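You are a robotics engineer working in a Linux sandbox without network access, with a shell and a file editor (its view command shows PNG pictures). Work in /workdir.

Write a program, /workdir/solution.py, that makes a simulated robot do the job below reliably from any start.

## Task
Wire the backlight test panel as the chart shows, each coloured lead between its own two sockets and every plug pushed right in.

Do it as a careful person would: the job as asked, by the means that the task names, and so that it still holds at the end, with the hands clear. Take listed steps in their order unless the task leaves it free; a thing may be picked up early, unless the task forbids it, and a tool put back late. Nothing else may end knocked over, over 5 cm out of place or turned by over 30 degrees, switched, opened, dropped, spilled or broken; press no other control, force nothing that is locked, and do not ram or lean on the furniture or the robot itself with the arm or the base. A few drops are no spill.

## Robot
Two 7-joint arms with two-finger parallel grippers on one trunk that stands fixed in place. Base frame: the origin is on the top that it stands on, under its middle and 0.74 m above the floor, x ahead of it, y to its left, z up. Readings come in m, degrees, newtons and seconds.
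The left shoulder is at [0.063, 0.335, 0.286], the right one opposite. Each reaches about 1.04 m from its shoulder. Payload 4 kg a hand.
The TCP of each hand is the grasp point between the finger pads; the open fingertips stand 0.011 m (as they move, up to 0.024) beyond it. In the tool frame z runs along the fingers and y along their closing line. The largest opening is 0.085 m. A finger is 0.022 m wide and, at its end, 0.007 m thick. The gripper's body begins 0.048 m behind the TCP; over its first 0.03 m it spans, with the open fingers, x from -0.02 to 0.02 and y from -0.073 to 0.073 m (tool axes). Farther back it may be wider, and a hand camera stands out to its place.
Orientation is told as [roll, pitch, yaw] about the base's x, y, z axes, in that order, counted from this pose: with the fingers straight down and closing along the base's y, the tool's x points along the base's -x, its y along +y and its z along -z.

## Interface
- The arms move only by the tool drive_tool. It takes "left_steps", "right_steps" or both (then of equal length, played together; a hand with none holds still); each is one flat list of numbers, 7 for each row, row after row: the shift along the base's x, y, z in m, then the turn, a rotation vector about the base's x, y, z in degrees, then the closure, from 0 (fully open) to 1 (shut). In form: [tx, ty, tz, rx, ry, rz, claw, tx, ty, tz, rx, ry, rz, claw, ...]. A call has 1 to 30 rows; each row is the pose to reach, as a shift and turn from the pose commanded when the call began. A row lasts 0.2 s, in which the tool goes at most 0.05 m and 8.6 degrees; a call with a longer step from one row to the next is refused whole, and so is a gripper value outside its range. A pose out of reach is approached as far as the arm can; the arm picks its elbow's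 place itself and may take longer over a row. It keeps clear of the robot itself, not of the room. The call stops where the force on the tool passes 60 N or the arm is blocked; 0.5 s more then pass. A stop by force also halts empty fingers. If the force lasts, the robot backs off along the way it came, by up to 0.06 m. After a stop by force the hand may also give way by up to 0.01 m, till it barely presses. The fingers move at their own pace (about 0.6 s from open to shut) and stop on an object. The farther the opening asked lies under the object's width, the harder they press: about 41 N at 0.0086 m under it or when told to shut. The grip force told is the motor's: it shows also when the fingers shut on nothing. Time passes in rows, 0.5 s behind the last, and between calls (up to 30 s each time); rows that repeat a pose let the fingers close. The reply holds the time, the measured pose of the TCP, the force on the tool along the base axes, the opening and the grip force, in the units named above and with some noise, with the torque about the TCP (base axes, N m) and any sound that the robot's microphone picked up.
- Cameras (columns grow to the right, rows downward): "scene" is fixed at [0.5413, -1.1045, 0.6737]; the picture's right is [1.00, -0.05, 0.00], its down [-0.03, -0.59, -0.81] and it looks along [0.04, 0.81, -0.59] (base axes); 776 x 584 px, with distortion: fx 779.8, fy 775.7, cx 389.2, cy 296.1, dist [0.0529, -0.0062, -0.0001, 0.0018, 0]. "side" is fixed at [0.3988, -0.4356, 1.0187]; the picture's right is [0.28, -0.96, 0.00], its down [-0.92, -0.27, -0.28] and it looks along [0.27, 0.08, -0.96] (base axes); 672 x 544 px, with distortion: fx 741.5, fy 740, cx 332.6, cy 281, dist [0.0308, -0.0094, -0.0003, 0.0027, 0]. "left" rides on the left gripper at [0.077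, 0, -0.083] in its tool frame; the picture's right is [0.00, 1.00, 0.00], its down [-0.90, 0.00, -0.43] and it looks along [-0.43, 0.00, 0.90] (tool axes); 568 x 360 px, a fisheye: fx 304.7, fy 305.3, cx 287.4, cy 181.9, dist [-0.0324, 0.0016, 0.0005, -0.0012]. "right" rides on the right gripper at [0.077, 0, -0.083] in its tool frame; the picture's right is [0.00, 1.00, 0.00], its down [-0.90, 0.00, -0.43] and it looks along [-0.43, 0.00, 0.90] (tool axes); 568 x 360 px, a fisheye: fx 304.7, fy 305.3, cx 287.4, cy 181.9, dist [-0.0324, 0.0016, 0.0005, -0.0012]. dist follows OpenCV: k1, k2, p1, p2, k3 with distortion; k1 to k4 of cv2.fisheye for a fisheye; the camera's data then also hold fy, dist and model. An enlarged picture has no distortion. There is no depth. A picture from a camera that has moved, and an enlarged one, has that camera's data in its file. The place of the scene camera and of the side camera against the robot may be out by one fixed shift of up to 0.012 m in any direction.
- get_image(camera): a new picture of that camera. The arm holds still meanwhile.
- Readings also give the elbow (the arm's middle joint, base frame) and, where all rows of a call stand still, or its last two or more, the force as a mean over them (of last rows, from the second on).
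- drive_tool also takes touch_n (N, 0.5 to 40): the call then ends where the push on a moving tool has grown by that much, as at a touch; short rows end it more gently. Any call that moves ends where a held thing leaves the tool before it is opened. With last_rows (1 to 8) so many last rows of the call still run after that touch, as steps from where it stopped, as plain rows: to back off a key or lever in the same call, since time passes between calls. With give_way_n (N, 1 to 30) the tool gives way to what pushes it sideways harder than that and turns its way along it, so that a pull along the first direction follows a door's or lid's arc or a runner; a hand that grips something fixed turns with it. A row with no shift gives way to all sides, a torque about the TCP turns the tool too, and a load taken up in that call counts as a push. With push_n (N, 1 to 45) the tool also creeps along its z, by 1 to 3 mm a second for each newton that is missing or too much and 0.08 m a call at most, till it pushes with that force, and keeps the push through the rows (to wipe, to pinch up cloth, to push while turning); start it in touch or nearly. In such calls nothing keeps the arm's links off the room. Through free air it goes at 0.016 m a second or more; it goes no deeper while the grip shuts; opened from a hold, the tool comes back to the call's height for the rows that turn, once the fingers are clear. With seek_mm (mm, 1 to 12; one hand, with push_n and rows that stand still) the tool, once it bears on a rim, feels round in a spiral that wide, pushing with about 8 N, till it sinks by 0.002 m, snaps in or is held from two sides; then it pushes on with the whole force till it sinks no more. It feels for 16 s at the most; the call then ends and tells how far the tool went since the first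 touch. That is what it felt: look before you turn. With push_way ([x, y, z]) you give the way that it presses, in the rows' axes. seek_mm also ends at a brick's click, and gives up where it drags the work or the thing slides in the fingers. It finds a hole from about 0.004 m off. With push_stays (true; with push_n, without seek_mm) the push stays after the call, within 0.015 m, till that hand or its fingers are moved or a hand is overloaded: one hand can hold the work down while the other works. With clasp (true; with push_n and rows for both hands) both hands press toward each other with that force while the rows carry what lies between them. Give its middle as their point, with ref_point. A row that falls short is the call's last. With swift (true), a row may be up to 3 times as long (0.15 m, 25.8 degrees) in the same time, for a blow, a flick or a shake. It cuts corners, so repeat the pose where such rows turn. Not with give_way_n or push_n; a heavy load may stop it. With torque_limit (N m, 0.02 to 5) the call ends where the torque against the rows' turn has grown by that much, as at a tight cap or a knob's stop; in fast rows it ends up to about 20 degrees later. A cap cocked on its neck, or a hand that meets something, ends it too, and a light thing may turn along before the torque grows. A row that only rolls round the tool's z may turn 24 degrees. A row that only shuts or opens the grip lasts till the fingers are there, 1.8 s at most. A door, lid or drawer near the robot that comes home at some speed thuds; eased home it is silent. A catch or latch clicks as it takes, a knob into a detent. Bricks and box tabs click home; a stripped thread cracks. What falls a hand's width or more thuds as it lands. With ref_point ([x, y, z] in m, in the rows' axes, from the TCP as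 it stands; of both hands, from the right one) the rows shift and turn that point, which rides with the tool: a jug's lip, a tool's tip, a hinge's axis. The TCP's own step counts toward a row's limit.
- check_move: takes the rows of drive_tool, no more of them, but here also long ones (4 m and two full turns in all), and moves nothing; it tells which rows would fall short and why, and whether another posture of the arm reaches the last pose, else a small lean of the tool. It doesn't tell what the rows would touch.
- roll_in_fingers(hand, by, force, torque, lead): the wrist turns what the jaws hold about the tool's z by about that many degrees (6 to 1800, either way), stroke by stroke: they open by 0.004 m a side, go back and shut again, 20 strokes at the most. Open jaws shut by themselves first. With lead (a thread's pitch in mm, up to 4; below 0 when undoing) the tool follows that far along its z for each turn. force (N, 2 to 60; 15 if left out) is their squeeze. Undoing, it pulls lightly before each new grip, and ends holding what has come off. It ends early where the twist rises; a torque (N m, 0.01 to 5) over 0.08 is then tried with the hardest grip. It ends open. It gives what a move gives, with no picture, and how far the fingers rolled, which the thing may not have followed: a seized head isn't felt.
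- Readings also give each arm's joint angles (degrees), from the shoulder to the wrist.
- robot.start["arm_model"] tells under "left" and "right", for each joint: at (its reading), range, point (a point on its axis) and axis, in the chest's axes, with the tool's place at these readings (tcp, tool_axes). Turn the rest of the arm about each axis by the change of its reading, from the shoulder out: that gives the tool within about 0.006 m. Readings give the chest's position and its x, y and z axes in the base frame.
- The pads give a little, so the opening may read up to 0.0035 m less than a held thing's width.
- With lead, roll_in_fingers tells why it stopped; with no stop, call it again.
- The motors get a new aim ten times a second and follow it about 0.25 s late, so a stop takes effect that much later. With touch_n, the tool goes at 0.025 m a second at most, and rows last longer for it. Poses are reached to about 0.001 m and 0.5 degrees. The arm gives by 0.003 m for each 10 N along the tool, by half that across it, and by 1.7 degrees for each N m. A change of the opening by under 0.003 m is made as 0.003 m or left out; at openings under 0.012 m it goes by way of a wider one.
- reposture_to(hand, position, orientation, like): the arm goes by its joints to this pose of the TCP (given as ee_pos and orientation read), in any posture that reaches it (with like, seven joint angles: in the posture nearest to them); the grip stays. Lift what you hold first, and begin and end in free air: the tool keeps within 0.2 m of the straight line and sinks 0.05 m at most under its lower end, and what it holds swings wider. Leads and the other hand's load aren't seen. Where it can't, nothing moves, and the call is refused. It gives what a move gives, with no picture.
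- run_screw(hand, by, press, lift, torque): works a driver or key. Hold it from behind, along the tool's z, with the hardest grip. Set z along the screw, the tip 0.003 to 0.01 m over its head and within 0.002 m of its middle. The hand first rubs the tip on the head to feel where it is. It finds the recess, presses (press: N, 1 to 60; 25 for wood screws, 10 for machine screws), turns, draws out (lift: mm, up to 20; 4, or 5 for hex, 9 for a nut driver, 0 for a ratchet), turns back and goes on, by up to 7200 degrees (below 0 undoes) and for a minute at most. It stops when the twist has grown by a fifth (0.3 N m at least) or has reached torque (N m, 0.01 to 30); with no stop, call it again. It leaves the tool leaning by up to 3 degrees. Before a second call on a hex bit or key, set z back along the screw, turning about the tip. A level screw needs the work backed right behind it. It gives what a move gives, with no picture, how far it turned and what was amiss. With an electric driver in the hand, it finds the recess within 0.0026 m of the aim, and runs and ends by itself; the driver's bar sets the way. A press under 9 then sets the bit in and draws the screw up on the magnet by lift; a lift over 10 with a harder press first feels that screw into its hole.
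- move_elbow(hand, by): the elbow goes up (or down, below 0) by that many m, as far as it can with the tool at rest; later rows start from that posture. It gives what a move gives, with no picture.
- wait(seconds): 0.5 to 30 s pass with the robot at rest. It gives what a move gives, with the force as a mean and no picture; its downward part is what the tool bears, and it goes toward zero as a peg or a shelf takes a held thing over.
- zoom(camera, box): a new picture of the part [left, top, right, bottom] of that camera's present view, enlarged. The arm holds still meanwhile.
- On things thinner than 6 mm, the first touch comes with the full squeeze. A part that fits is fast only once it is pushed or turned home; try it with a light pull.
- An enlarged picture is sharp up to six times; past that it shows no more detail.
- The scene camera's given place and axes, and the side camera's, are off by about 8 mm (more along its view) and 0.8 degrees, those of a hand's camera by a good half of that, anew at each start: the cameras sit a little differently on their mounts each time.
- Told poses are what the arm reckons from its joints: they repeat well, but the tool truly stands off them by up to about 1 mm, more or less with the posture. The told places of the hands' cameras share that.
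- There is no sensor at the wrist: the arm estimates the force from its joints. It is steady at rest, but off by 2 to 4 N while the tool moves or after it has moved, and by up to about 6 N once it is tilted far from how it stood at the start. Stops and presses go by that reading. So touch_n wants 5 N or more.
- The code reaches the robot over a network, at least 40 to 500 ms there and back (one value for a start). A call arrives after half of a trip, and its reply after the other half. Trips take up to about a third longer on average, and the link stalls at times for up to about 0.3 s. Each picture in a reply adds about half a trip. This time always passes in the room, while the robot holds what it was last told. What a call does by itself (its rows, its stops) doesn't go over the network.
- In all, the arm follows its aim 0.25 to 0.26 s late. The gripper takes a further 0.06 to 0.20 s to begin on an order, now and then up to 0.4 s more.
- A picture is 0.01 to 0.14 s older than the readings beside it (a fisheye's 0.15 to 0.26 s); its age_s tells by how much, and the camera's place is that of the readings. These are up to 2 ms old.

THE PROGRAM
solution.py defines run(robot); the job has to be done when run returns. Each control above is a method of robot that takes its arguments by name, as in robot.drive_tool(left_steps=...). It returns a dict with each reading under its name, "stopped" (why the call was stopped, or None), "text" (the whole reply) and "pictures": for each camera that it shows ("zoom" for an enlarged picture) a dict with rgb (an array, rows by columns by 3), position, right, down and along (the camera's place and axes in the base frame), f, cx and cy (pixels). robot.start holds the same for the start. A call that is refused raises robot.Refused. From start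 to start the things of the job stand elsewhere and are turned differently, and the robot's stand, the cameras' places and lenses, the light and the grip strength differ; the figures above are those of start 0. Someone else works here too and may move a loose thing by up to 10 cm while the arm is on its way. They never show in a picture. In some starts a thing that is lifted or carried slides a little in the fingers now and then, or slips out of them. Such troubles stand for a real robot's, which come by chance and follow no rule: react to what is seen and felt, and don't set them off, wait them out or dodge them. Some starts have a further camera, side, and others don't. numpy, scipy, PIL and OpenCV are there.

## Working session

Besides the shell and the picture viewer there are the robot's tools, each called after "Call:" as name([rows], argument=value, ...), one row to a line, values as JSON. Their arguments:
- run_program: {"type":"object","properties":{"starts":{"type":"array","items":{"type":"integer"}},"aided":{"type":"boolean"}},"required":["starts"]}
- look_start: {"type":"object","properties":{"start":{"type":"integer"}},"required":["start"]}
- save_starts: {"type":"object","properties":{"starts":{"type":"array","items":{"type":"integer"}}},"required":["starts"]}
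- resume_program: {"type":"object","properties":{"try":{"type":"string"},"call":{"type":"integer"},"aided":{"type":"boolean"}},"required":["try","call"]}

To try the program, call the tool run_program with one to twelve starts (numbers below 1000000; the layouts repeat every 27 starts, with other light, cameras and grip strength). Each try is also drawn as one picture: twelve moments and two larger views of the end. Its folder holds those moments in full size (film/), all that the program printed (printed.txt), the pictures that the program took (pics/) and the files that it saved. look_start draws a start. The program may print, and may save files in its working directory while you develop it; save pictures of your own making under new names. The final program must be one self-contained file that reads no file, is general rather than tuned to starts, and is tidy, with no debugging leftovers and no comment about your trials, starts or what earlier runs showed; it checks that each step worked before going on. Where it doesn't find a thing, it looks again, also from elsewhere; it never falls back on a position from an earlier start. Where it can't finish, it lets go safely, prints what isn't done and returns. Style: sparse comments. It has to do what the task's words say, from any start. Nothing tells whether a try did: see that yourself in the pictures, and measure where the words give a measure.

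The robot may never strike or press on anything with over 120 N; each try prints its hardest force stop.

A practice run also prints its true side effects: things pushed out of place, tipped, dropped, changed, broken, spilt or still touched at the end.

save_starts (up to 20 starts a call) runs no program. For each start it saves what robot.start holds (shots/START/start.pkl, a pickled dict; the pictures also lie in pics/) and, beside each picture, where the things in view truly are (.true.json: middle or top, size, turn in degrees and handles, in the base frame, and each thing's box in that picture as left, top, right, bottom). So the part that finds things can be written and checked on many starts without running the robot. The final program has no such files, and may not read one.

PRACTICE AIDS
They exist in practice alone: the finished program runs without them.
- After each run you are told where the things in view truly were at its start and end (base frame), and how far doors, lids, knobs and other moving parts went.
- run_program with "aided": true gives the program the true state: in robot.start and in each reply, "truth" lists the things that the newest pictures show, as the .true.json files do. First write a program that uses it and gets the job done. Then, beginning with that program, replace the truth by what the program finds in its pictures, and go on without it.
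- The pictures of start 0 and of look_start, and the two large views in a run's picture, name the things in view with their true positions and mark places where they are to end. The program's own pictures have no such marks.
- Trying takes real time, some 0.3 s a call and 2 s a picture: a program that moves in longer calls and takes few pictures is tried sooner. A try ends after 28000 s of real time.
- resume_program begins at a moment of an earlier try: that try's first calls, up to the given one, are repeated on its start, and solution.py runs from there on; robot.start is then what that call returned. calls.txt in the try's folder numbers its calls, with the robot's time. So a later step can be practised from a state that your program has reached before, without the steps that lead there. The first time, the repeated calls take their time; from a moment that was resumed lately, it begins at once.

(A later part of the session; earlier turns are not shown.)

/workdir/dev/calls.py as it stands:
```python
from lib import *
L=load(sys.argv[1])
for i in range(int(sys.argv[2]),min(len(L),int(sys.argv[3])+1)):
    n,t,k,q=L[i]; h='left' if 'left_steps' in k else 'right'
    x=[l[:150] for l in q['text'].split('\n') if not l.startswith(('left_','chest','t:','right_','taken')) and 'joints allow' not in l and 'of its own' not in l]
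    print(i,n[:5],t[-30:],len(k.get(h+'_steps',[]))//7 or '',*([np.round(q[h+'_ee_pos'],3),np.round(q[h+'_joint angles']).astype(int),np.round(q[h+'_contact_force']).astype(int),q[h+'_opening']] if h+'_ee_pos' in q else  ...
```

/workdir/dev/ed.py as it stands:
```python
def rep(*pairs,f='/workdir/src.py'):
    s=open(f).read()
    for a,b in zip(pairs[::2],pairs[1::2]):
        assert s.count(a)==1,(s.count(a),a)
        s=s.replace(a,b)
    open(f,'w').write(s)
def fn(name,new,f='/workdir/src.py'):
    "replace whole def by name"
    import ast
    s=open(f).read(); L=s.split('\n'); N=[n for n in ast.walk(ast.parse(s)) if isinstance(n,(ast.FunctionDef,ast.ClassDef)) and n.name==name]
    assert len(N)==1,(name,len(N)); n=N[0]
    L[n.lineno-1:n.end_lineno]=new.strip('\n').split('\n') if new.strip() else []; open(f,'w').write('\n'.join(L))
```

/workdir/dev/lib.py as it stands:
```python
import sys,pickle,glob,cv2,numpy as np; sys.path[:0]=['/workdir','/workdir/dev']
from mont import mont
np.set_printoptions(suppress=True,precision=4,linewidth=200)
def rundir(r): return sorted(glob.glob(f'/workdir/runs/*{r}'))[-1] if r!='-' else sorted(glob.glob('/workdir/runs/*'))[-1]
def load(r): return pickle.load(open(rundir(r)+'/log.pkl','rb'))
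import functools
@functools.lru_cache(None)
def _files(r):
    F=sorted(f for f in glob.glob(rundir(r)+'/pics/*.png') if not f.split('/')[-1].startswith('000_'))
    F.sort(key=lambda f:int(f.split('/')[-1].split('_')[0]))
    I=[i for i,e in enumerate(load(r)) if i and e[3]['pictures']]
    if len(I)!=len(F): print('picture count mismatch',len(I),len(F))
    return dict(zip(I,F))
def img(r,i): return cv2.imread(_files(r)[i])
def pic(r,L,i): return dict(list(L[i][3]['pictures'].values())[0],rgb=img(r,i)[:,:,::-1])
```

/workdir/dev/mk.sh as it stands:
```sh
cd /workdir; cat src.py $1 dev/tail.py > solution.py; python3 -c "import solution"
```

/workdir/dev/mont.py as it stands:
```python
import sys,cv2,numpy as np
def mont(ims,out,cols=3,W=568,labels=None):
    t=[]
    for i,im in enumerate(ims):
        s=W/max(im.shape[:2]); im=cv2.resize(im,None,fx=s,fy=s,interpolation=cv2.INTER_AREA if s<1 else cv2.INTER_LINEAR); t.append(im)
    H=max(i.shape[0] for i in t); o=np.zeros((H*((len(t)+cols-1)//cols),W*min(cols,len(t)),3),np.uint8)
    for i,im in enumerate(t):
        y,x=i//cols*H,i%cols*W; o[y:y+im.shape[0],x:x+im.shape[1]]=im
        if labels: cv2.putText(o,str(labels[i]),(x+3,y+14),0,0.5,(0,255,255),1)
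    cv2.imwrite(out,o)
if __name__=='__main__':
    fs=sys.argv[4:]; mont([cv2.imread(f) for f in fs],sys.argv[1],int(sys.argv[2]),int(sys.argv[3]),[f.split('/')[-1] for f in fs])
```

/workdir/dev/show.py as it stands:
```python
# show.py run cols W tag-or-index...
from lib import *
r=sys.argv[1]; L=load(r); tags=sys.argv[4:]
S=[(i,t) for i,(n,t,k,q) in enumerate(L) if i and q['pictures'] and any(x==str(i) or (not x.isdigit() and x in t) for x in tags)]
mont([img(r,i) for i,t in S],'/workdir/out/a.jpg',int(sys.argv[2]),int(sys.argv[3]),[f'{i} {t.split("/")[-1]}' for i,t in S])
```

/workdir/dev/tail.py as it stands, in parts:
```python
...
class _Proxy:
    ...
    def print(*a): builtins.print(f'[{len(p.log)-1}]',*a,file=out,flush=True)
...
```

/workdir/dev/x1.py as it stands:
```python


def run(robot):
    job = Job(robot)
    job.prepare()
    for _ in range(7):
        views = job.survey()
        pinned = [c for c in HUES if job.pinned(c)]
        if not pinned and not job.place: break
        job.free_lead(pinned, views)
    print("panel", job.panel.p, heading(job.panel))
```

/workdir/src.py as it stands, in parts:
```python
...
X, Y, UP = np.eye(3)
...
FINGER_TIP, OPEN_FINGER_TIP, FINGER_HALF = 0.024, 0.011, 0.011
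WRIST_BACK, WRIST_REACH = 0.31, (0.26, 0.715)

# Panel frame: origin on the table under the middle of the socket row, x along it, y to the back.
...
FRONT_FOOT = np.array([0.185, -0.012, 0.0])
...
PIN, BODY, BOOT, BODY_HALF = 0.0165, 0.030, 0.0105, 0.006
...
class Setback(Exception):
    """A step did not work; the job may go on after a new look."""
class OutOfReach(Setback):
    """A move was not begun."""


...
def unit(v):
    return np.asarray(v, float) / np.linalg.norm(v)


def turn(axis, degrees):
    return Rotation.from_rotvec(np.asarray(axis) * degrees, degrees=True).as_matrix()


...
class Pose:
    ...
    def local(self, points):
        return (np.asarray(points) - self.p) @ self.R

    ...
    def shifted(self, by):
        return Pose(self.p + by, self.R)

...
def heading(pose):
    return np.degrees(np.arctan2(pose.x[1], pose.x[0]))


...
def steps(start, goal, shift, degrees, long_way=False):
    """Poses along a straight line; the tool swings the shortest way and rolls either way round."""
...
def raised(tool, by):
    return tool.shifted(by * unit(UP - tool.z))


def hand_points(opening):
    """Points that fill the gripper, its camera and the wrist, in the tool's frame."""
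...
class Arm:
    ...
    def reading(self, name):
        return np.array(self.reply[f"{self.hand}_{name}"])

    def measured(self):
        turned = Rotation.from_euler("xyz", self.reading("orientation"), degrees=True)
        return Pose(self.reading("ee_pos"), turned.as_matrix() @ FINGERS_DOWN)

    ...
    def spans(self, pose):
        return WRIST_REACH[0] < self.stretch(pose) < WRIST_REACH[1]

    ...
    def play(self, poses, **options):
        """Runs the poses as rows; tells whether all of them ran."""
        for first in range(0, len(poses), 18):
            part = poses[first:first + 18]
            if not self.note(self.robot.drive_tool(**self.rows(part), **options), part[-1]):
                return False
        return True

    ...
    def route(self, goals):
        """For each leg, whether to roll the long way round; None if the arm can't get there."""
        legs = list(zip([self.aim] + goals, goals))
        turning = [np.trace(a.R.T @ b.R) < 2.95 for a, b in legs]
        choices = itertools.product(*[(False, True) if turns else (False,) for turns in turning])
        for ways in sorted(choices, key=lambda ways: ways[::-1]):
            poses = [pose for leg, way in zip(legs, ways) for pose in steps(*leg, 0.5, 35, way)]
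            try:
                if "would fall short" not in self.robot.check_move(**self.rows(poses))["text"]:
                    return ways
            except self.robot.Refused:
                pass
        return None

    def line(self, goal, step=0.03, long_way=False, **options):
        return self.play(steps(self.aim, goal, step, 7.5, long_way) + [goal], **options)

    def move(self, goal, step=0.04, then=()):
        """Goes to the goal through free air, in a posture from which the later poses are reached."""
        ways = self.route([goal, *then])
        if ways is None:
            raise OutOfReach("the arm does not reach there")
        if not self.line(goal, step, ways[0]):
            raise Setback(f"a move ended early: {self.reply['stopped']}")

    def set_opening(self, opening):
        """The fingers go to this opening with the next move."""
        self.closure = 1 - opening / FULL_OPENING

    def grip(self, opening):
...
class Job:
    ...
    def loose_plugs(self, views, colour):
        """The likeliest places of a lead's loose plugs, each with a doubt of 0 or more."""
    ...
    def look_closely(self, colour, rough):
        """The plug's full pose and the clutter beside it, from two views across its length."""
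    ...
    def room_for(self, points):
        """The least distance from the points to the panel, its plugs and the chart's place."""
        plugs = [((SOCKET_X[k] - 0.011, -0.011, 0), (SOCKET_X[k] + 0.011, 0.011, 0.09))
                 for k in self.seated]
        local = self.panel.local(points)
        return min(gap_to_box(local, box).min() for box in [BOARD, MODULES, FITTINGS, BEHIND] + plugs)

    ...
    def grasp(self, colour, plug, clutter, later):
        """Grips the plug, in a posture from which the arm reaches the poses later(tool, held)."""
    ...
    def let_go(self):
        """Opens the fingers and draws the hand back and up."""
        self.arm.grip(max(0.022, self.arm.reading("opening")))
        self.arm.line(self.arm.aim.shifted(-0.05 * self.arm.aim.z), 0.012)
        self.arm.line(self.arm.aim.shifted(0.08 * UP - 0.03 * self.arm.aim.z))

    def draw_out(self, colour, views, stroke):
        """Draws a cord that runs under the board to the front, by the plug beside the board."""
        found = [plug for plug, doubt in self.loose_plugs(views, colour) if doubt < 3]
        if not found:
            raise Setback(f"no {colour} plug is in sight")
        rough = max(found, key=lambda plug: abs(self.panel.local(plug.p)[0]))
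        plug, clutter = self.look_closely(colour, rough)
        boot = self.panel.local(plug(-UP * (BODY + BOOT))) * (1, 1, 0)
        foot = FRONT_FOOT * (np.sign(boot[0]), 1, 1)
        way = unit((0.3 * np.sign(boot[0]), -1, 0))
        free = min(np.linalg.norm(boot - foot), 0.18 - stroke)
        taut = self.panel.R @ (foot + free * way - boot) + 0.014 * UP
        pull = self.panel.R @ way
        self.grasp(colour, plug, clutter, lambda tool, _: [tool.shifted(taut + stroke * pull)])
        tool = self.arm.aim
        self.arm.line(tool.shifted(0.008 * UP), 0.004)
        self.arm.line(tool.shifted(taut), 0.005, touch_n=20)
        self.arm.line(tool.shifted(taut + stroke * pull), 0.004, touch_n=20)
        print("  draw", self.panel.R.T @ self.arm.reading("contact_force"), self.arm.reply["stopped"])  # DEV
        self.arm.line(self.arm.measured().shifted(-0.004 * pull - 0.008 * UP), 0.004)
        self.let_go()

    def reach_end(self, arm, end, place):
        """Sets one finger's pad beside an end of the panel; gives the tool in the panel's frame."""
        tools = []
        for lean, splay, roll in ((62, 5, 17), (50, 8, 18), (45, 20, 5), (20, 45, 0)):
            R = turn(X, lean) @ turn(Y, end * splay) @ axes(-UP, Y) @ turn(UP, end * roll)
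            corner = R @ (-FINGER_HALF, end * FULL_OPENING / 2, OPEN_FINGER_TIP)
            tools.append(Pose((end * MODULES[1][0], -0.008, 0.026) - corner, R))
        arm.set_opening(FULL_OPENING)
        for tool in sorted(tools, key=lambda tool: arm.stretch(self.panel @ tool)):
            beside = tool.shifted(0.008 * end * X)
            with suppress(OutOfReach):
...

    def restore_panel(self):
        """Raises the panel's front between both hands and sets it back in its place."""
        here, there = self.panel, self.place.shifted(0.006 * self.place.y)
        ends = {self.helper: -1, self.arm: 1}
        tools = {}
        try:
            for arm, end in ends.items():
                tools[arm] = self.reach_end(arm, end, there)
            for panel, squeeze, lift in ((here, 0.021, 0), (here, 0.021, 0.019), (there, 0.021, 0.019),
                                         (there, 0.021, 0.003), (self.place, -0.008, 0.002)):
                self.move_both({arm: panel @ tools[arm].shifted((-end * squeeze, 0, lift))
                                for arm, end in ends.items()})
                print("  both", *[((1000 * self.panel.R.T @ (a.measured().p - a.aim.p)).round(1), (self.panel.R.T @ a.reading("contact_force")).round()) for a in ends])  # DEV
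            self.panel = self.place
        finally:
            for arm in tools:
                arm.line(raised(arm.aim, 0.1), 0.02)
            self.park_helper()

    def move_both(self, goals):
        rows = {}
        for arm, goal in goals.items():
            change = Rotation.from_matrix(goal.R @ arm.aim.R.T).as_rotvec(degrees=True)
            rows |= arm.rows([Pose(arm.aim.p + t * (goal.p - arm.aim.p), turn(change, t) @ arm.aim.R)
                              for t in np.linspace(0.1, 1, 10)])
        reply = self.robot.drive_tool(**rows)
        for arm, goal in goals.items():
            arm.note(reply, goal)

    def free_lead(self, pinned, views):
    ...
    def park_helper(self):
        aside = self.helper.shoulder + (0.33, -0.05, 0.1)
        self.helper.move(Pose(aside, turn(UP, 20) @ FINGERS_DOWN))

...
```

```bash
cd /workdir/dev; python rep.py 021 | sed 's/array//g' | cut -c1-260
```

```text
== 021_start28
  [34] free 0.0 ['yellow']
  [49]   draw [ 0.4286  1.5544 -0.5   ] None
  [62] free 0.042 []
  [71]   both (([-18.3,   0. ,  -3.2]), ([-33.,  -1.,  11.])) (([19.3, -7.8,  0.2]), ([26.,  4., -7.]))
  [72]   both (([-20.1,   2.4, -15.1]), ([-26.,  -1.,  -4.])) (([ 17.7, -11.5,  -5.4]), ([ 25.,   0., -11.]))
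  [73]   both (([-18. ,   0.4, -14.4]), ([-25.,  -2.,  -3.])) (([ 19. , -13.4,  -4.1]), ([ 22.,  -4., -10.]))
  [74]   both (([-17.7,  -1.1,  -6.2]), ([-31.,   0.,   8.])) (([ 19.1, -13.9,   3.9]), ([15., -8.,  2.]))
  [75]   both (([-0.1, -0.2, -0.2]), ([-1.,  2., -1.])) (([-0.1, -0.3, -0. ]), ([-1.,  2.,  1.]))
  [84] free 0.005 []
 88:b1(-0mm,24N) 121:b5(-1mm,13N) 152:g7(-0mm,18N) 185:g4(-1mm,15N) 216:y6
  [222] Trying again: there is no room to grip a yellow plug.
 226:r2(-0mm,16N) 257:r0(-0mm,23N) 289:y3(-1mm,18N) 322:y6(-1mm,14N) i2[] i2[] i3[-0.3,-0.2] i3[-0.3,-0.2,-0.5]
  [371] All four leads are wired as the chart shows.

== 021_start33
  [34] free 0.0 ['yellow']
  [50]   draw [ 7.8679  6.1275 -3.7   ] None
  [63] free 0.065 ['yellow']
  [72]   both (([-17.6,   0.9,  -3.3]), ([-34.,   1.,   8.])) (([19.6, -8.9,  0.1]), ([30., -1., -8.]))
  [73]   both (([-18.9,   3.8, -13. ]), ([-29.,   1.,  -5.])) (([ 18. , -11.7,  -6. ]), ([ 28.,  -2., -12.]))
  [74]   both (([-16.5,   0.9, -12. ]), ([-26.,  -1.,  -3.])) (([ 19.5, -14.5,  -3.3]), ([ 26.,  -8., -11.]))
  [75]   both (([-16.2,   0.6,  -6.5]), ([-28.,  -1.,   4.])) (([ 19.5, -15.6,   3. ]), ([ 20., -10.,  -0.]))
  [76]   both (([ 0.5, -0.6,  0.6]), ([ 2., -1., -0.])) (([0.2, 0. , 0.1]), ([-0., -1., -1.]))
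  [85] free 0.006 []
 89:y6(-0mm,17N) 121:y3<slid 0.71 10mm 23d><slid 0.75 0mm 2d><nohole>(-17mm,35N NOSNAP) i3[None] i3[None,None] i3[None,None,None] 173:y3S(-0mm,18N) 207:b1(-1mm,20N) 239:b5(-0mm,17N) 271:g7(-0mm,21N) 305:g4(-2mm,17N) 338:r2(1mm,17N) 370:r0(-0mm,16N)
  [413] All four leads are wired as the chart shows.

== 021_start34
  [34] free 0.0 ['yellow']
  [50]   draw [-6.2238  8.6258 -2.6   ] None
  [63] free 0.054 ['yellow']
  [71]   both (([-18. ,   0.6,  -3.4]), ([-37.,  -3.,   9.])) (([20.5, -3.2,  0.5]), ([25.,  9., -5.]))
  [72]   both (([-18. ,   1.9, -17.7]), ([-28.,  -1., -10.])) (([20.8, -7.1, -3.6]), ([ 23.,  -1., -10.]))
  [73]   both (([-7.9, -4.2, -5.8]), ([-16.,  -7.,  -2.])) (([-0.3,  0.2, -0.2]), ([-1., -3.,  0.]))
  [74]   both (([-8.2, -0.6, -0.2]), ([-18.,  -3.,   6.])) (([ 4.8,  0.9, 11.6]), ([ 0.,  1., 13.]))
  [75]   both (([-0. ,  0.2,  0.5]), ([-1., -1., -2.])) (([-3.8,  3.5,  7.7]), ([-6.,  1.,  9.]))
  [89] free 0.047 ['yellow']
  [97]   both (([-18.,   1.,  -3.]), ([-36.,  -1.,   8.])) (([20.8, -5.3,  0.8]), ([24.,  6., -6.]))
  [98]   both (([-18.1,   1.7, -18.7]), ([-27.,   1.,  -9.])) (([20.9, -8.8, -4.3]), ([ 23.,  -0., -12.]))
  [99]   both (([-3.8, -2.6, -3.9]), ([-8., -4., -3.])) (([-0.2, -0.1, -0.3]), ([-1., -2.,  0.]))
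  [100]   both (([-3.9,  0.1,  0.2]), ([-9., -1.,  3.])) (([ 4. ,  1.5, 11.6]), ([ 1.,  0., 14.]))
  [101]   both (([-0.6,  0. , -0.1]), ([-1., -2., -1.])) (([-4.4,  4.2,  8.4]), ([-7.,  3., 10.]))
  [115] free 0.04 ['yellow']
  [123]   both (([-18.1,   1.2,  -3.1]), ([-36.,  -1.,   9.])) (([20.3, -5.7,  0.6]), ([25.,  6., -6.]))
  [124]   both (([-17.9,   2.1, -17.9]), ([-27.,   1.,  -8.])) (([21. , -9.4, -4.9]), ([ 24.,   0., -12.]))
  [125]   both (([-4.4, -2.2, -4.4]), ([-8., -3., -4.])) (([ 0. ,  0.2, -0.4]), ([-1., -3., -1.]))
  [126]   both (([-4.4,  0.1, -0.1]), ([-10.,  -1.,   2.])) (([ 4.5,  0.8, 11.6]), ([ 1., -1., 12.]))
  [127]   both (([-0.3,  0.1,  0.2]), ([-1., -1., -1.])) (([-4.2,  3.9,  8.2]), ([-7.,  1., 10.]))
  [141] free 0.03 ['yellow']
  [156]   draw [-4.177  10.2275 -1.6   ] None
  [169] free 0.046 ['yellow']
  [177]   both (([-15.9,   2.4,  -3.4]), ([-35.,  -7.,   1.])) (([22.2, -5.9,  1.9]), ([25.,  5., -5.]))
  [178]   both (([-15.5,   5.6, -12. ]), ([-32.,  -2.,  -9.])) (([22.9, -8.1, -3.2]), ([ 25.,   1., -12.]))
  [179]   both (([-11.9,   2.3,  -9. ]), ([-25.,  -3.,  -7.])) (([ 28.8, -11.5,  -2.7]), ([31., -3., -9.]))
  [180]   both (([-11.5,   0.5,  -0.1]), ([-27.,  -6.,   6.])) (([ 28.5, -11.4,   6.4]), ([25., -5.,  4.]))
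  [181]   both (([-0.4,  0.1,  0.1]), ([-2., -0., -1.])) (([ 0. ,  0.1, -0.6]), ([ 1., -2.,  0.]))
  [195] free 0.018 []
 199:y3(-1mm,19N) 231:y6<slid 0.75 7mm 6d><slid 0.55 8mm 18d>
  [257] Trying again: a yellow plug sits badly in the fingers.
 i6[None] i6[None,None] i6[None,None,None] 274:y6<slid 1.0 3mm 41d><slid 1.0 7mm 43d>(-9mm,15N) 308:b5(-0mm,18N) 341:b1(-0mm,21N) 373:r0(-0mm,22N) 405:r2(-1mm,16N) 436:g7(-1mm,19N) 470:g4(-1mm,12N)
  [513] All four leads are wired as the chart shows.

== 021_start51
  [34] free 0.0 ['yellow']
  [50]   draw [-4.7123 10.3679 -0.5   ] None
  [63] free 0.061 ['yellow']
  [71]   both (([-17.9,   1. ,  -2.7]), ([-34.,  -1.,  10.])) (([20.5, -4.4,  0.4]), ([25.,  4., -5.]))
  [72]   both (([-17.9,   2.2, -16.9]), ([-25.,   1.,  -8.])) (([20.2, -7.6, -4.6]), ([ 25.,   2., -10.]))
  [73]   both (([-8.3, -3.7, -7.3]), ([-14.,  -4.,  -2.])) (([-0.2,  0.4, -0.1]), ([ 3., -1.,  1.]))
  [74]   both (([-8.1, -1.3,  0.5]), ([-17.,  -4.,   8.])) (([ 3.4,  1.5, 11.9]), ([ 2., -2., 14.]))
  [75]   both (([ 0.3,  0.5, -0. ]), ([ 1., -1., -0.])) (([-2.7,  3.7,  7.5]), ([-1.,  1., 10.]))
  [89] free 0.038 ['yellow']
  [104]   draw [-1.4007  7.5404 -0.2   ] None
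  [112] free 0.047 ['yellow']
  [118] Trying again: a move ended early: None.
  [122] free 0.047 ['yellow']
  [130]   both (([-17.7,   0.1,  -2.3]), ([-35.,  -2.,   9.])) (([20.7, -4.9,  0.8]), ([27.,  7., -6.]))
  [131]   both (([-17.4,   0.9, -17.5]), ([-26.,   1.,  -7.])) (([21. , -8.2, -5. ]), ([24.,  1., -8.]))
  [132]   both (([-6. , -3.3, -5. ]), ([-10.,  -4.,  -2.])) (([0.5, 0.8, 0.2]), ([ 2., -1.,  2.]))
  [133]   both (([-6.1, -1.3,  0.4]), ([-13.,  -1.,   6.])) (([ 5.2,  1.9, 11.7]), ([ 5., -1., 14.]))
  [134]   both (([-0.1, -0.3,  0.9]), ([ 0.,  1., -1.])) (([-3. ,  4.3,  7.6]), ([-1.,  0., 11.]))
  [148] free 0.035 ['yellow']
  [163]   draw [-0.2495  7.7857 -0.9   ] None
  [171] free 0.046 ['yellow']
  [177] Trying again: a move ended early: None.
  [181] free 0.046 ['yellow']
  [190]   both (([-18.3,   1.1,  -2.5]), ([-33.,  -4.,  12.])) (([19.9, -4.9,  0.2]), ([26.,  5., -5.]))
  [191]   both (([-18.5,   3. , -16.1]), ([-22.,  -3.,  -7.])) (([20.1, -7.7, -5.1]), ([23.,  1., -8.]))
  [192]   both (([-10.5,   0.3,  -7.3]), ([-15.,  -3.,  -2.])) (([ 30.7, -10.4,  -3.7]), ([25., -4., -4.]))
  [193]   both (([-10.2,  -0.4,   1.2]), ([-19.,  -3.,   9.])) (([ 29.8, -11.5,  10.7]), ([28., -8.,  8.]))
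  [194]   both (([-0.5, -0.4,  1.2]), ([-0., -0., -0.])) (([1.3, 0. , 0.8]), ([ 6., -1.,  2.]))
  [208] free 0.021 ['yellow']
  [223]   draw [-2.6177  8.7765 -1.2   ] None
  [236] free 0.045 ['yellow']
  [244]   both (([-18.3,   1.2,  -2.3]), ([-35.,  -1.,  11.])) (([20.1, -3. ,  0.4]), ([29., 10., -6.]))
  [245]   both (([-17.4,   1.9, -17. ]), ([-26.,   0.,  -7.])) (([21.2, -8.6, -7.8]), ([24.,  1., -8.]))
  [246]   both (([0., 0., 0.]), ([-3., -1.,  2.])) (([0., 0., 0.]), ([ 3., -0.,  2.]))
  [247]   both (([-10.9,  -0.7,  -0.1]), ([-24.,  -4.,  10.])) (([ 29.6, -12.3,   9.6]), ([28., -5.,  7.]))
  [248]   both (([ 1.5,  0.2, -0.2]), ([-0., -1.,  1.])) (([ 1.1, -0.9,  0.2]), ([ 5., -1.,  2.]))
 262:g7(0mm,20N) 297:g4(0mm,21N) 329:r0(0mm,18N) 361:r2(-0mm,21N) 393:b5(0mm,12N) 424:b1(-0mm,20N) 456:y3
  [477] Trying again: a yellow plug did not come up freely.
 481:y3
  [502] Trying again: a yellow plug did not come up freely.
 506:y6
  [527] Trying again: a yellow plug did not come up freely.
 536:y6
  [560] Trying again: a yellow plug did not come up freely.
 564:y6(-0mm,26N) 600:y3(-1mm,20N)
  [646] All four leads are wired as the chart shows.
```

```bash
cd /workdir/dev; python - <<'E'
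from lib import *
L=load('021_start51')
for i in list(range(113,119))+[245,246]:
    n,t,k,q=L[i]
    if n=='check_move': print(i,q['text'].split('\n')[0][:230])
    elif n=='drive_tool': print(i,[ (np.round(q[h+'_ee_pos'],3),np.round(q[h+'_joint angles']).astype(int)) for h in ('left','right') if h+'_steps' in k].__str__().replace('array',''),q['stopped'] or '',q.get('heard',''),[l[:200] for l in q['text'].split('\n') if 'reach' in l])
for s in (28,33,34,51):
    L=load(f'021_start{s}'); print(s,[(i,q['heard']) for i,(n,t,k,q) in enumerate(L) if q.get('heard') and 'snap' not in str(q['heard'])])
E
sed -n '/^\[121\] y/,/^\[207\]/p' ../runs/021_start33/out.txt | cut -c1-150; sed -n '/^\[231\] y/,/^\[308\]/p' ../runs/021_start34/out.txt | cut -c1-150; python - <<'E'
from lib import *
ims=[];lab=[]
for s,a,b in ((33,119,204),(34,229,305)):
    r=f'021_start{s}'; L=load(r)
    for i,(n,t,k,q) in enumerate(L):
        if a<=i<=b and q['pictures'] and (t.endswith(('see_held','grasp')) or i in (120,172,231,263)): ims.append(img(r,i)); lab.append(f'{s}:{i}')
mont(ims,'/workdir/out/a.jpg',6,300,lab)
E
```

```text
113 every row is in reach
114 [(([ 0.495, -0.05 ,  0.208]), ([  3,  40, -65, 108,  84,  45, 175]))]   []
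115 [(([ 0.501, -0.073,  0.195]), ([ 10,  40, -56, 108,  90,  41, 175]))]   ['left hand out of reach, approached as far as the arm can: row 2 (row 2: joint 7 at its end (1 is at the shoulder); short by 0.018 m and 6.0 degrees)']
116 every row is in reach
117 [(([0.399, 0.265, 0.376]), ([-54,  16, -83,  89,  16,  86, 138]))]   []
118 [(([0.394, 0.283, 0.387]), ([-54,  15, -80,  87,  15,  90, 135]))]   []
245 [(([ 0.567, -0.184,  0.067]), ([ 55,  52,   7,  93, -48, -12, -32])), (([ 0.761, -0.447,  0.064]), ([-46,  70, -31,  75, -57,  38, 108]))]   []
246 [(([ 0.572, -0.184,  0.076]), ([ 66,  54,  21,  92, -64,  -7, -30])), (([ 0.795, -0.424,  0.067]), ([-40,  72, -27,  64, -52,  45, 101]))] stopped in row 10 (right hand): the arm was blocked (hand on something outside); the commanded pose is now the measured one  []
28 []
33 []
34 []
51 []
[121] yellow 3 [-0.122 -0.081  0.007] panel [ 0.684 -0.299] -45.9
[131]   pre 0.975609756097561 [ 0.9 -0.1 -1.8] 0.028
[137]   held 0.71 [-7.1  0.1  7.5] [  0.6 -22.6   0.7] 0.012
[139]   held 0.75 [0.2 0.2 0.2] [0.3 1.5 0.8] 0.012
[139]   hole None
[141]   enter [-0.4  0.3  5.3]  
[141]   enter [-0.4  0.3  5.3]  
[142]   push 7 [-0.4  0.4  5.3] [-0.2 -0.   0.1] [-1. -6. 13.]  
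[143]   push 11 [-0.   1.6  5.2] [-0.6 -0.3  0.1] [-1. -5. 16.]  
[144]   push 15 [-0.1  3.2  3.9] [-0.2 -0.4  0.2] [-3. -3. 21.]  
[145]   push 19 [-0.3  5.2  2.2] [ 0.2 -0.6  0.2] [-2.  1. 24.]  
[146]   push 23 [-0.3  7.7 -0.2] [ 0.5 -0.6  0.3] [-2.  3. 24.]  
[147]   push 27 [-0.3  9.8 -2.9] [ 0.8 -0.8  0.3] [-1.  7. 26.]  
[148]   push 31 [-0.5 11.5 -6.9] [ 0.7 -0.7  0.2] [-0.  8. 24.]  
[149]   push 35 [ -0.4   6.5 -17.2] [ 0.1 -0.3 -0.1] [-1.  4. 18.]  
[150]   push 39 [ -0.3   6.3 -17.3] [ 0.6 -0.3  0. ] [-2.  2. 23.]  
[151]   push 43 [ -0.2   6.2 -17.3] [ 0.7 -0.3  0.1] [-2.  0. 29.]  
[152]   push 47 [ -0.2   6.2 -17.3] [ 0.8 -0.4  0.2] [-3. -2. 35.]  
[163]   insp 3 [None]
[166]   insp 3 [None, None]
[169]   insp 3 [None, None, None]
[173] yellow 3 [-0.04   0.005  0.009] panel [ 0.684 -0.3  ] -45.8
[183]   pre 1.0 [0.5 1.4 0.3] 0.028
[190]   held 1.0 [-1.9  0.9 -1.4] [ 0.2 -1.6 -5.1] 0.0123
[192]   held 1.0 [ 0.2  0.9 -0. ] [-0.   0.9 -5. ] 0.0123
[192]   hole [-1.3  0.7  0. ]
[194]   enter [-0.6 -0.5 16.7]   the force on the tool changed
[196]   enter [1.1 0.6 3.2]   it sank and bears again, or i
[197]   push 7 [0.6 2.  4.2] [ 1.2 -0.2  0.1] [ 0.  2. 13.]  
[198]   push 11 [0.5 1.8 0.3] [ 0.6 -0.3  0.1] [ 1.  0. 12.] snap 
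[199]   push 15 [ 0.5  1.7 -0. ] [ 0.9 -0.4  0.1] [ 0. -0. 18.] snap 
[207] blue 1 [-0.149 -0.146  0.007] panel [ 0.684 -0.299] -45.9
[231] yellow 6 [ 0.215 -0.103  0.004] panel [ 0.697 -0.302] -48.9
[241]   pre 0.9878048780487805 [ 0.5 -0.4 -0.1] 0.028
[247]   held 0.75 [ 2.9 -0.1 -6.1] [-1.4  2.5  4.9] 0.012
[249]   held 0.55 [-4.7 -0.   6.6] [ -0.4 -17.7  -1.1] 0.012
[249] FAILED a yellow plug sits badly in the fingers
[257] Trying again: a yellow plug sits badly in the fingers.
[264]   insp 6 [None]
[267]   insp 6 [None, None]
[270]   insp 6 [None, None, None]
[274] yellow 6 [ 0.181 -0.106  0.007] panel [ 0.697 -0.303] -49.0
[284]   pre 1.0 [ 0.   0.1 -1. ] 0.028
[290]   held 1.0 [ 0.1 -0.3 -3.2] [-0.6 -3.3 41. ] 0.0167
[292]   held 1.0 [-1.9 -0.5  6.7] [ 3.7  6.1 41.9] 0.0167
[292]   hole [-0.   0.2  0. ]
[294]   enter [0.  0.5 8.1]  
[294]   enter [0.  0.5 8.1]  
[295]   push 7 [0.5 0.8 6.7] [ 0.5 -0.2  0.2] [-2. -1.  9.]  
[296]   push 11 [0.1 1.7 3.7] [-0.  -0.3  0.1] [-1.  1.  9.]  
[297]   push 15 [0.2 1.6 3.6] [ 0.3 -0.3  0.3] [-2.  1. 14.]  
[298]   push 19 [0.  2.5 0.7] [ 0.4 -0.3  0.3] [-2.  1. 16.]  
[299]   push 23 [ 0.2  1.9 -7.1] [ 0.2 -0.2  0.2] [-3.  0. 13.] snap 
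[300]   push 27 [ 0.3  1.9 -8.7] [ 0.5 -0.3  0.3] [-3. -0. 15.] snap 
[308] blue 5 [ 0.106 -0.087  0.008] panel [ 0.697 -0.302] -49.0
```

View /workdir/out/a.jpg

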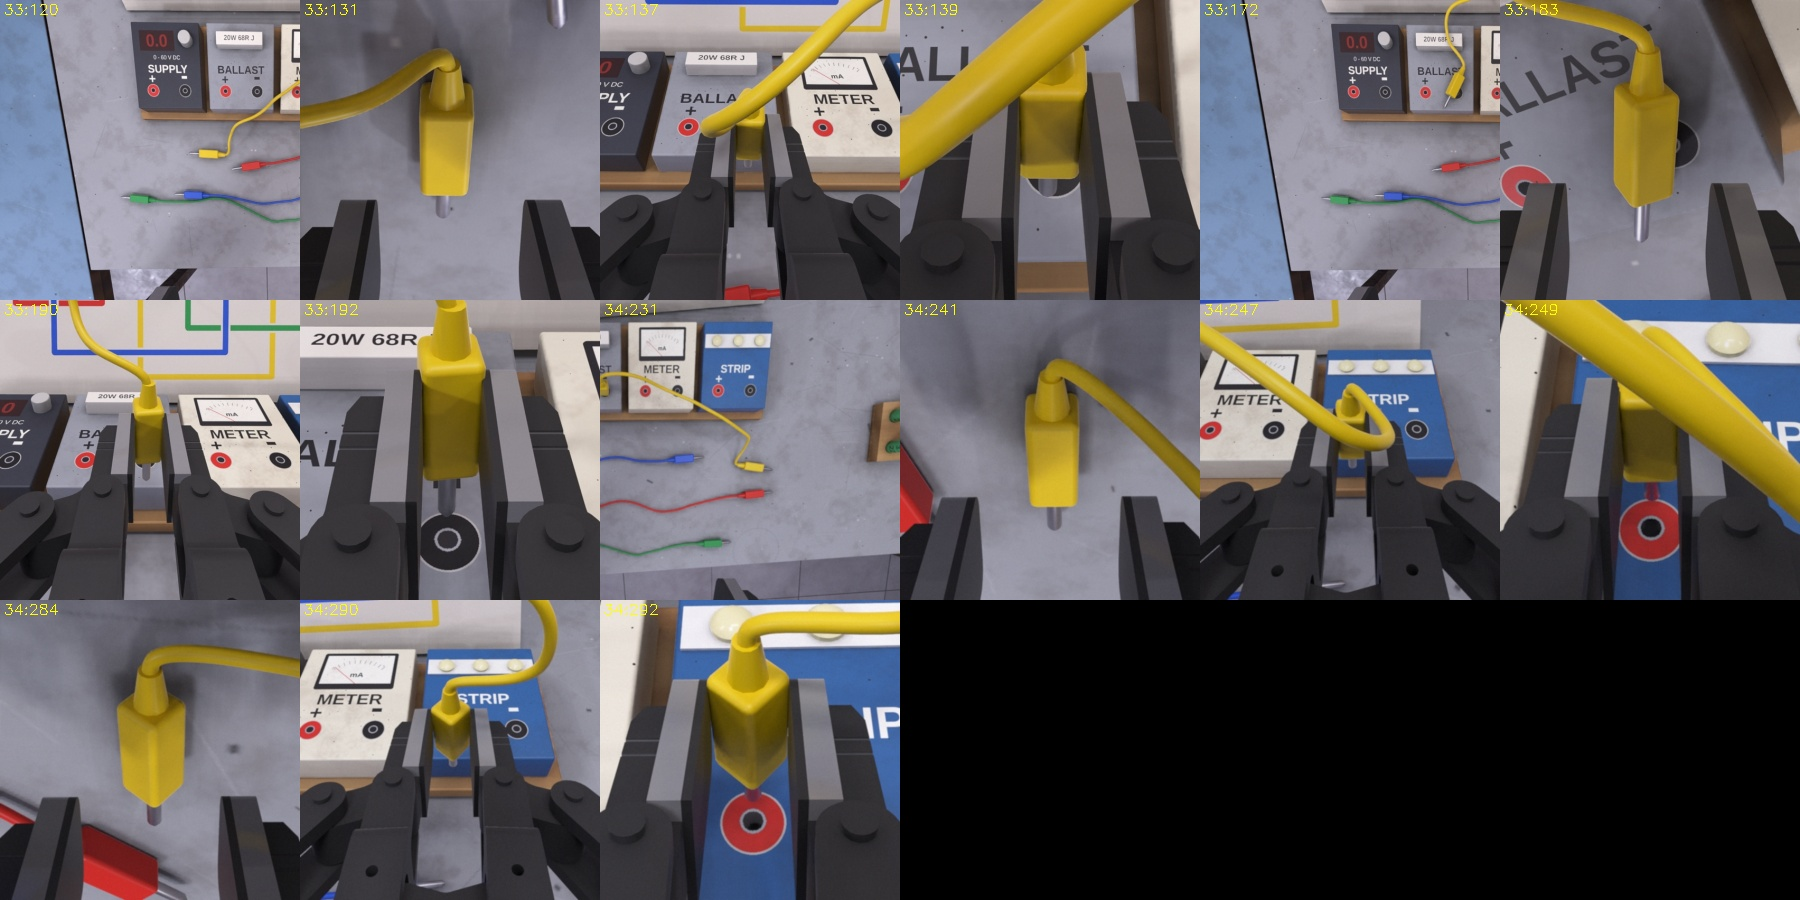

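```bash
cd /workdir/dev; python - <<'E'
from ed import *
fn('draw_out','''    def draw_out(self, colour, views, stroke):
        """Draws a cord that runs under the board to the front, by the plug beside the board."""
        found = [plug for plug, doubt in self.loose_plugs(views, colour) if doubt < 3]
        if not found:
            raise Setback(f"no {colour} plug is in sight")
        rough = max(found, key=lambda plug: abs(self.panel.local(plug.p)[0]))
        plug, clutter = self.look_closely(colour, rough)
        boot = plug(-UP * (BODY + BOOT)) * (1, 1, 0)
        end = np.sign(self.panel.local(boot)[0])
        foot, way = self.panel(FRONT_FOOT * (end, 1, 1)), self.panel.R @ unit((0.35 * end, -1, 0))
        taut = min(np.linalg.norm(boot - foot), 0.18 - stroke)
        bend = np.degrees(np.arctan2(np.cross(plug.z, way)[2], plug.z @ way))

        def drawn(tool, share):
            return [Pose(foot + length * way + 0.014 * UP, turn(UP, share * bend)) @ tool.shifted(-boot)
                    for length in (taut, taut + stroke)]

        def is_free(path):
            sweep = [pose(hand_points(0.02)) for pose in steps(self.arm.aim, path[0], 0.02, 10)]
            return (all(self.arm.spans(pose.shifted(-0.05 * pose.z)) for pose in path)
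                    and self.room_for(np.vstack(sweep)) > 0.003 and self.arm.route(path) == (False, False))

        self.grasp(colour, plug, clutter, lambda tool, _: drawn(tool, 0))
        paths = [drawn(self.arm.aim, share) for share in (1, 0.75, 0.5, 0.25, 0)]
        self.arm.line(self.arm.aim.shifted(0.008 * UP), 0.004)
        for pose in next(filter(is_free, paths), paths[-1]):
            print("  turn", round(bend), round(heading(pose) - heading(self.arm.aim)))  # DEV
            self.arm.line(pose, 0.004, touch_n=20)
        print("  draw", self.panel.R.T @ self.arm.reading("contact_force"), self.arm.reply["stopped"])  # DEV
        self.arm.line(self.arm.measured().shifted(-0.004 * way - 0.008 * UP), 0.004)
        self.let_go()
''')
fn('restore_panel','''    def restore_panel(self):
        """Raises the panel's front between both hands and sets it back in its place."""
        def hold(panel, squeeze, lift=0.0):
            self.move_both({arm: panel @ tools[arm].shifted((-end * squeeze, 0, lift))
                            for arm, end in ends.items()})
            print("  both", *[((1000 * self.panel.R.T @ (a.measured().p - a.aim.p)).round(), (self.panel.R.T @ a.reading("contact_force")).round(), round(1000 * a.measured().p[2])) for a in ends])  # DEV

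        here, there = self.panel, self.place.shifted(0.006 * self.place.y)
        ends, beside = {self.helper: -1, self.arm: 1}, {}
        try:
            for arm, end in ends.items():
                beside[arm] = self.reach_end(arm, end, there)
            tools = dict(beside)
            for squeeze in (0.008, 0.017, 0.026):
                hold(here, squeeze)
                # The bending arms also drag the pads across the ends; that drag is eased off.
                for arm in ends:
                    drag = here.R.T @ arm.reading("contact_force") * (0, 1, 1)
                    tools[arm] = tools[arm].shifted(ARM_GIVE * drag)
            hold(here, 0.03, 0.017)
            hold(there, 0.03, 0.017)
            hold(there, 0.026)
            tools, self.panel = beside, self.place
            hold(self.place, -0.008, 0.002)
        finally:
            for arm in beside:
                arm.line(raised(arm.aim, 0.1), 0.02)
            self.park_helper()
''')
rep('WRIST_BACK, WRIST_REACH = 0.31, (0.26, 0.715)','WRIST_BACK, WRIST_REACH = 0.31, (0.26, 0.715)\nARM_GIVE = 0.0007')
fn('move','''    def move(self, goal, step=0.04, then=()):
        """Goes to the goal through free air, in a posture from which the later poses are reached."""
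        for _ in range(3):
            ways = self.route([goal, *then])
            if ways is None:
                break
            if self.line(goal, step, ways[0]):
                return
            if self.reply["stopped"]:
                raise Setback(f"a move ended early: {self.reply['stopped']}")
        raise OutOfReach("the arm does not reach there")
''')
rep('"""A move was not begun."""','"""The arm does not get to a pose."""')
E
cd .. && sh dev/mk.sh dev/x1.py; cd dev; python calls.py 021_start28 217 222; python show.py 021_start28 4 400 215 216 219 222
```

```text
217 check p/look_closely/look/move/route 1 every row is in reach
218 drive ep/look_closely/look/move/line 7 [ 0.646 -0.534  0.16 ] [-63  60 -63  77  26  51  57] [-2  1  0] 0.0852
219 zoom next_step/look_closely/look 
220 check p/look_closely/look/move/route 1 every row is in reach
221 drive ep/look_closely/look/move/line 6 [ 0.688 -0.344  0.181] [-21  54 -45  58  32  76  29] [ 0  0 -2] 0.0852
222 zoom next_step/look_closely/look 
```

View /workdir/out/a.jpg

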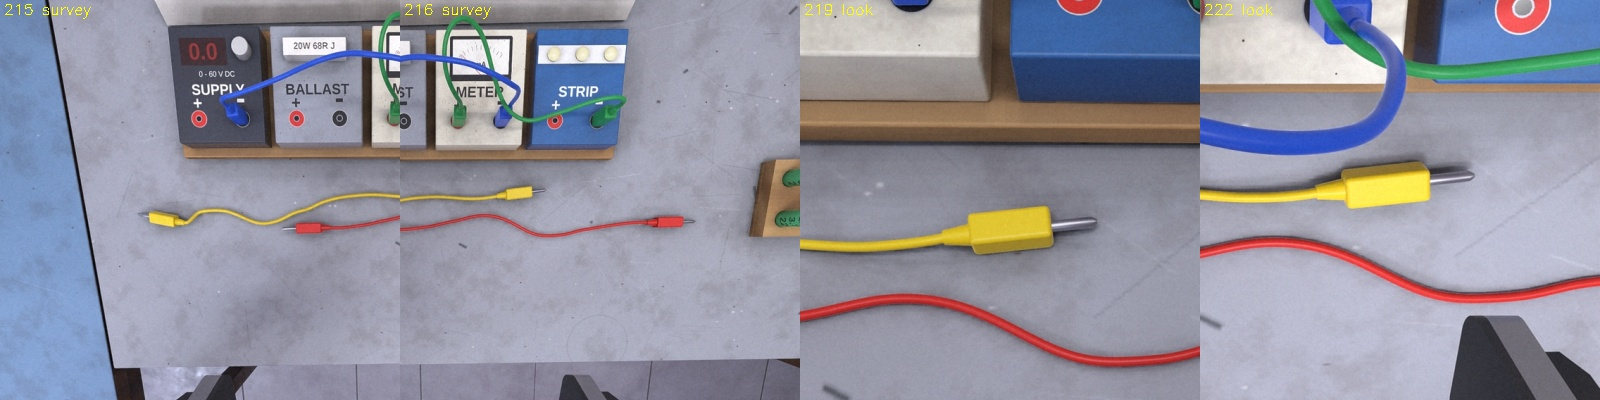

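Call:
run_program(starts=[60,61,78], aided=true)

```text
start 60: the program ran to its end; ended at 120 s after 92 calls; force stops 0; side effects: none; picture: runs/022_start60/film.png
truly, at the start (base frame, m): red patch lead middle [0.722, -0.446, 0.003]; red banana plug middle [0.582, -0.336, 0.006], turned 109.0 degrees; red banana plug middle [0.862, -0.557, 0.006], turned 121.0 degrees; yellow patch lead middle [0.603, -0.234, 0.003]; yellow banana plug middle [0.517, -0.077, 0.006], turned 119.0 degrees; yellow banana plug middle [0.69, -0.39, 0.006], turned 111.0 degrees; green patch lead middle [0.529, -0.382, 0.003]; green banana plug middle [0.419, -0.241, 0.006], turned 90.0 degrees; green banana plug middle [0.639, -0.522, 0.006], turned 83.0 degrees; blue patch lead middle [0.605, -0.432, 0.003]; blue banana plug middle [0.484, -0.3, 0.006], turned -148.0 degrees; blue banana plug middle [0.728, -0.561, 0.006], turned 145.0 degrees
truly, at the end (base frame, m): red patch lead middle [0.722, -0.446, 0.003]; red banana plug middle [0.582, -0.336, 0.006], turned 126.0 degrees; red banana plug middle [0.862, -0.557, 0.006], turned 133.0 degrees; yellow patch lead middle [0.574, -0.268, 0.004]; yellow banana plug middle [0.421, -0.242, 0.018], turned 37.0 degrees; yellow banana plug middle [0.693, -0.392, 0.006], turned -177.0 degrees; green patch lead middle [0.529, -0.382, 0.003]; green banana plug middle [0.419, -0.241, 0.006], turned 32.0 degrees; green banana plug middle [0.639, -0.522, 0.006], turned 74.0 degrees; blue patch lead middle [0.605, -0.432, 0.003]; blue banana plug middle [0.484, -0.3, 0.006], turned 75.0 degrees; blue banana plug middle [0.728, -0.561, 0.006], turned 145.0 degrees; backlight test panel middle [0.705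, -0.276, 0.028], turned -45.0 degrees

start 61: the program ran to its end; ended at 351 s after 216 calls; force stops 0; side effects: none; picture: runs/022_start61/film.png
truly, at the start (base frame, m): red patch lead middle [0.595, -0.433, 0.003]; red banana plug middle [0.463, -0.312, 0.006], turned 123.0 degrees; red banana plug middle [0.726, -0.554, 0.006], turned 129.0 degrees; yellow patch lead middle [0.741, -0.381, 0.002]; yellow banana plug middle [0.584, -0.295, 0.006], turned 129.0 degrees; yellow banana plug middle [0.897, -0.467, 0.007], turned 152.0 degrees; green patch lead middle [0.5, -0.433, 0.003]; green banana plug middle [0.376, -0.304, 0.006], turned 120.0 degrees; green banana plug middle [0.624, -0.561, 0.006], turned 116.0 degrees; blue patch lead middle [0.565, -0.306, 0.003]; blue banana plug middle [0.438, -0.182, 0.006], turned 159.0 degrees; blue banana plug middle [0.692, -0.431, 0.006], turned 169.0 degrees
truly, at the end (base frame, m): red patch lead middle [0.596, -0.432, 0.003]; red banana plug middle [0.463, -0.312, 0.006], turned 132.0 degrees; red banana plug middle [0.727, -0.555, 0.006], turned -92.0 degrees; yellow patch lead middle [0.705, -0.443, 0.003]; yellow banana plug middle [0.6, -0.302, 0.006], turned 62.0 degrees; yellow banana plug middle [0.747, -0.604, 0.007], turned -80.0 degrees; green patch lead middle [0.5, -0.433, 0.003]; green banana plug middle [0.376, -0.304, 0.006], turned 120.0 degrees; green banana plug middle [0.624, -0.561, 0.006], turned 116.0 degrees; blue patch lead middle [0.565, -0.306, 0.003]; blue banana plug middle [0.438, -0.182, 0.006], turned 159.0 degrees; blue banana plug middle [0.693, -0.431, 0.006], turned -151.0 degrees; backlight test panel middle [0.723, -0.287, 0.028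], turned -47.0 degrees; green lithium cell middle [0.937, -0.623, 0.038], turned -33.0 degrees; green lithium cell middle [0.906, -0.654, 0.038], turned -70.0 degrees; green lithium cell middle [0.962, -0.648, 0.038], turned -59.0 degrees

start 78: the program ran to its end; ended at 271 s after 213 calls; force stops 0; side effects: none; picture: runs/022_start78/film.png
truly, at the start (base frame, m): red patch lead middle [0.501, -0.333, 0.004]; red banana plug middle [0.388, -0.195, 0.006], turned -165.0 degrees; red banana plug middle [0.611, -0.474, 0.006], turned 80.0 degrees; yellow patch lead middle [0.765, -0.389, 0.003]; yellow banana plug middle [0.607, -0.305, 0.006], turned -179.0 degrees; yellow banana plug middle [0.923, -0.472, 0.006], turned 154.0 degrees; green patch lead middle [0.644, -0.487, 0.005]; green banana plug middle [0.477, -0.476, 0.006], turned 45.0 degrees; green banana plug middle [0.802, -0.565, 0.006], turned -145.0 degrees; blue patch lead middle [0.547, -0.386, 0.003]; blue banana plug middle [0.387, -0.307, 0.006], turned 168.0 degrees; blue banana plug middle [0.707, -0.465, 0.006], turned 165.0 degrees; wiring chart middle [0.837, -0.153, 0.133], turned -45.0 degrees; backlight test panel middle [0.712, -0.273, 0.028], turned -45.0 degrees
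truly, at the end (base frame, m): red patch lead middle [0.501, -0.333, 0.004]; red banana plug middle [0.388, -0.195, 0.006], turned -167.0 degrees; red banana plug middle [0.611, -0.474, 0.006], turned 75.0 degrees; yellow patch lead middle [0.711, -0.443, 0.005]; yellow banana plug middle [0.611, -0.309, 0.006], turned 175.0 degrees; yellow banana plug middle [0.722, -0.609, 0.008], turned -80.0 degrees; green patch lead middle [0.646, -0.486, 0.006]; green banana plug middle [0.477, -0.476, 0.006], turned 45.0 degrees; green banana plug middle [0.803, -0.565, 0.006], turned 166.0 degrees; blue patch lead middle [0.547, -0.386, 0.003]; blue banana plug middle [0.387, -0.307, 0.006], turned 169.0 degrees; blue banana plug middle [0.706, -0.465, 0.006], turned -148.0 degrees; green lithium cell middle [0.906, -0.654, 0.038], turned -70.0 degrees; green lithium cell middle [0.937, -0.623, 0.038], turned -33.0 degrees; green lithium cell middle [0.931, -0.68, 0.038], turned -46.0 degrees; green lithium cell middle [0.962, -0.648, 0.038], turned -59.0 degrees
```

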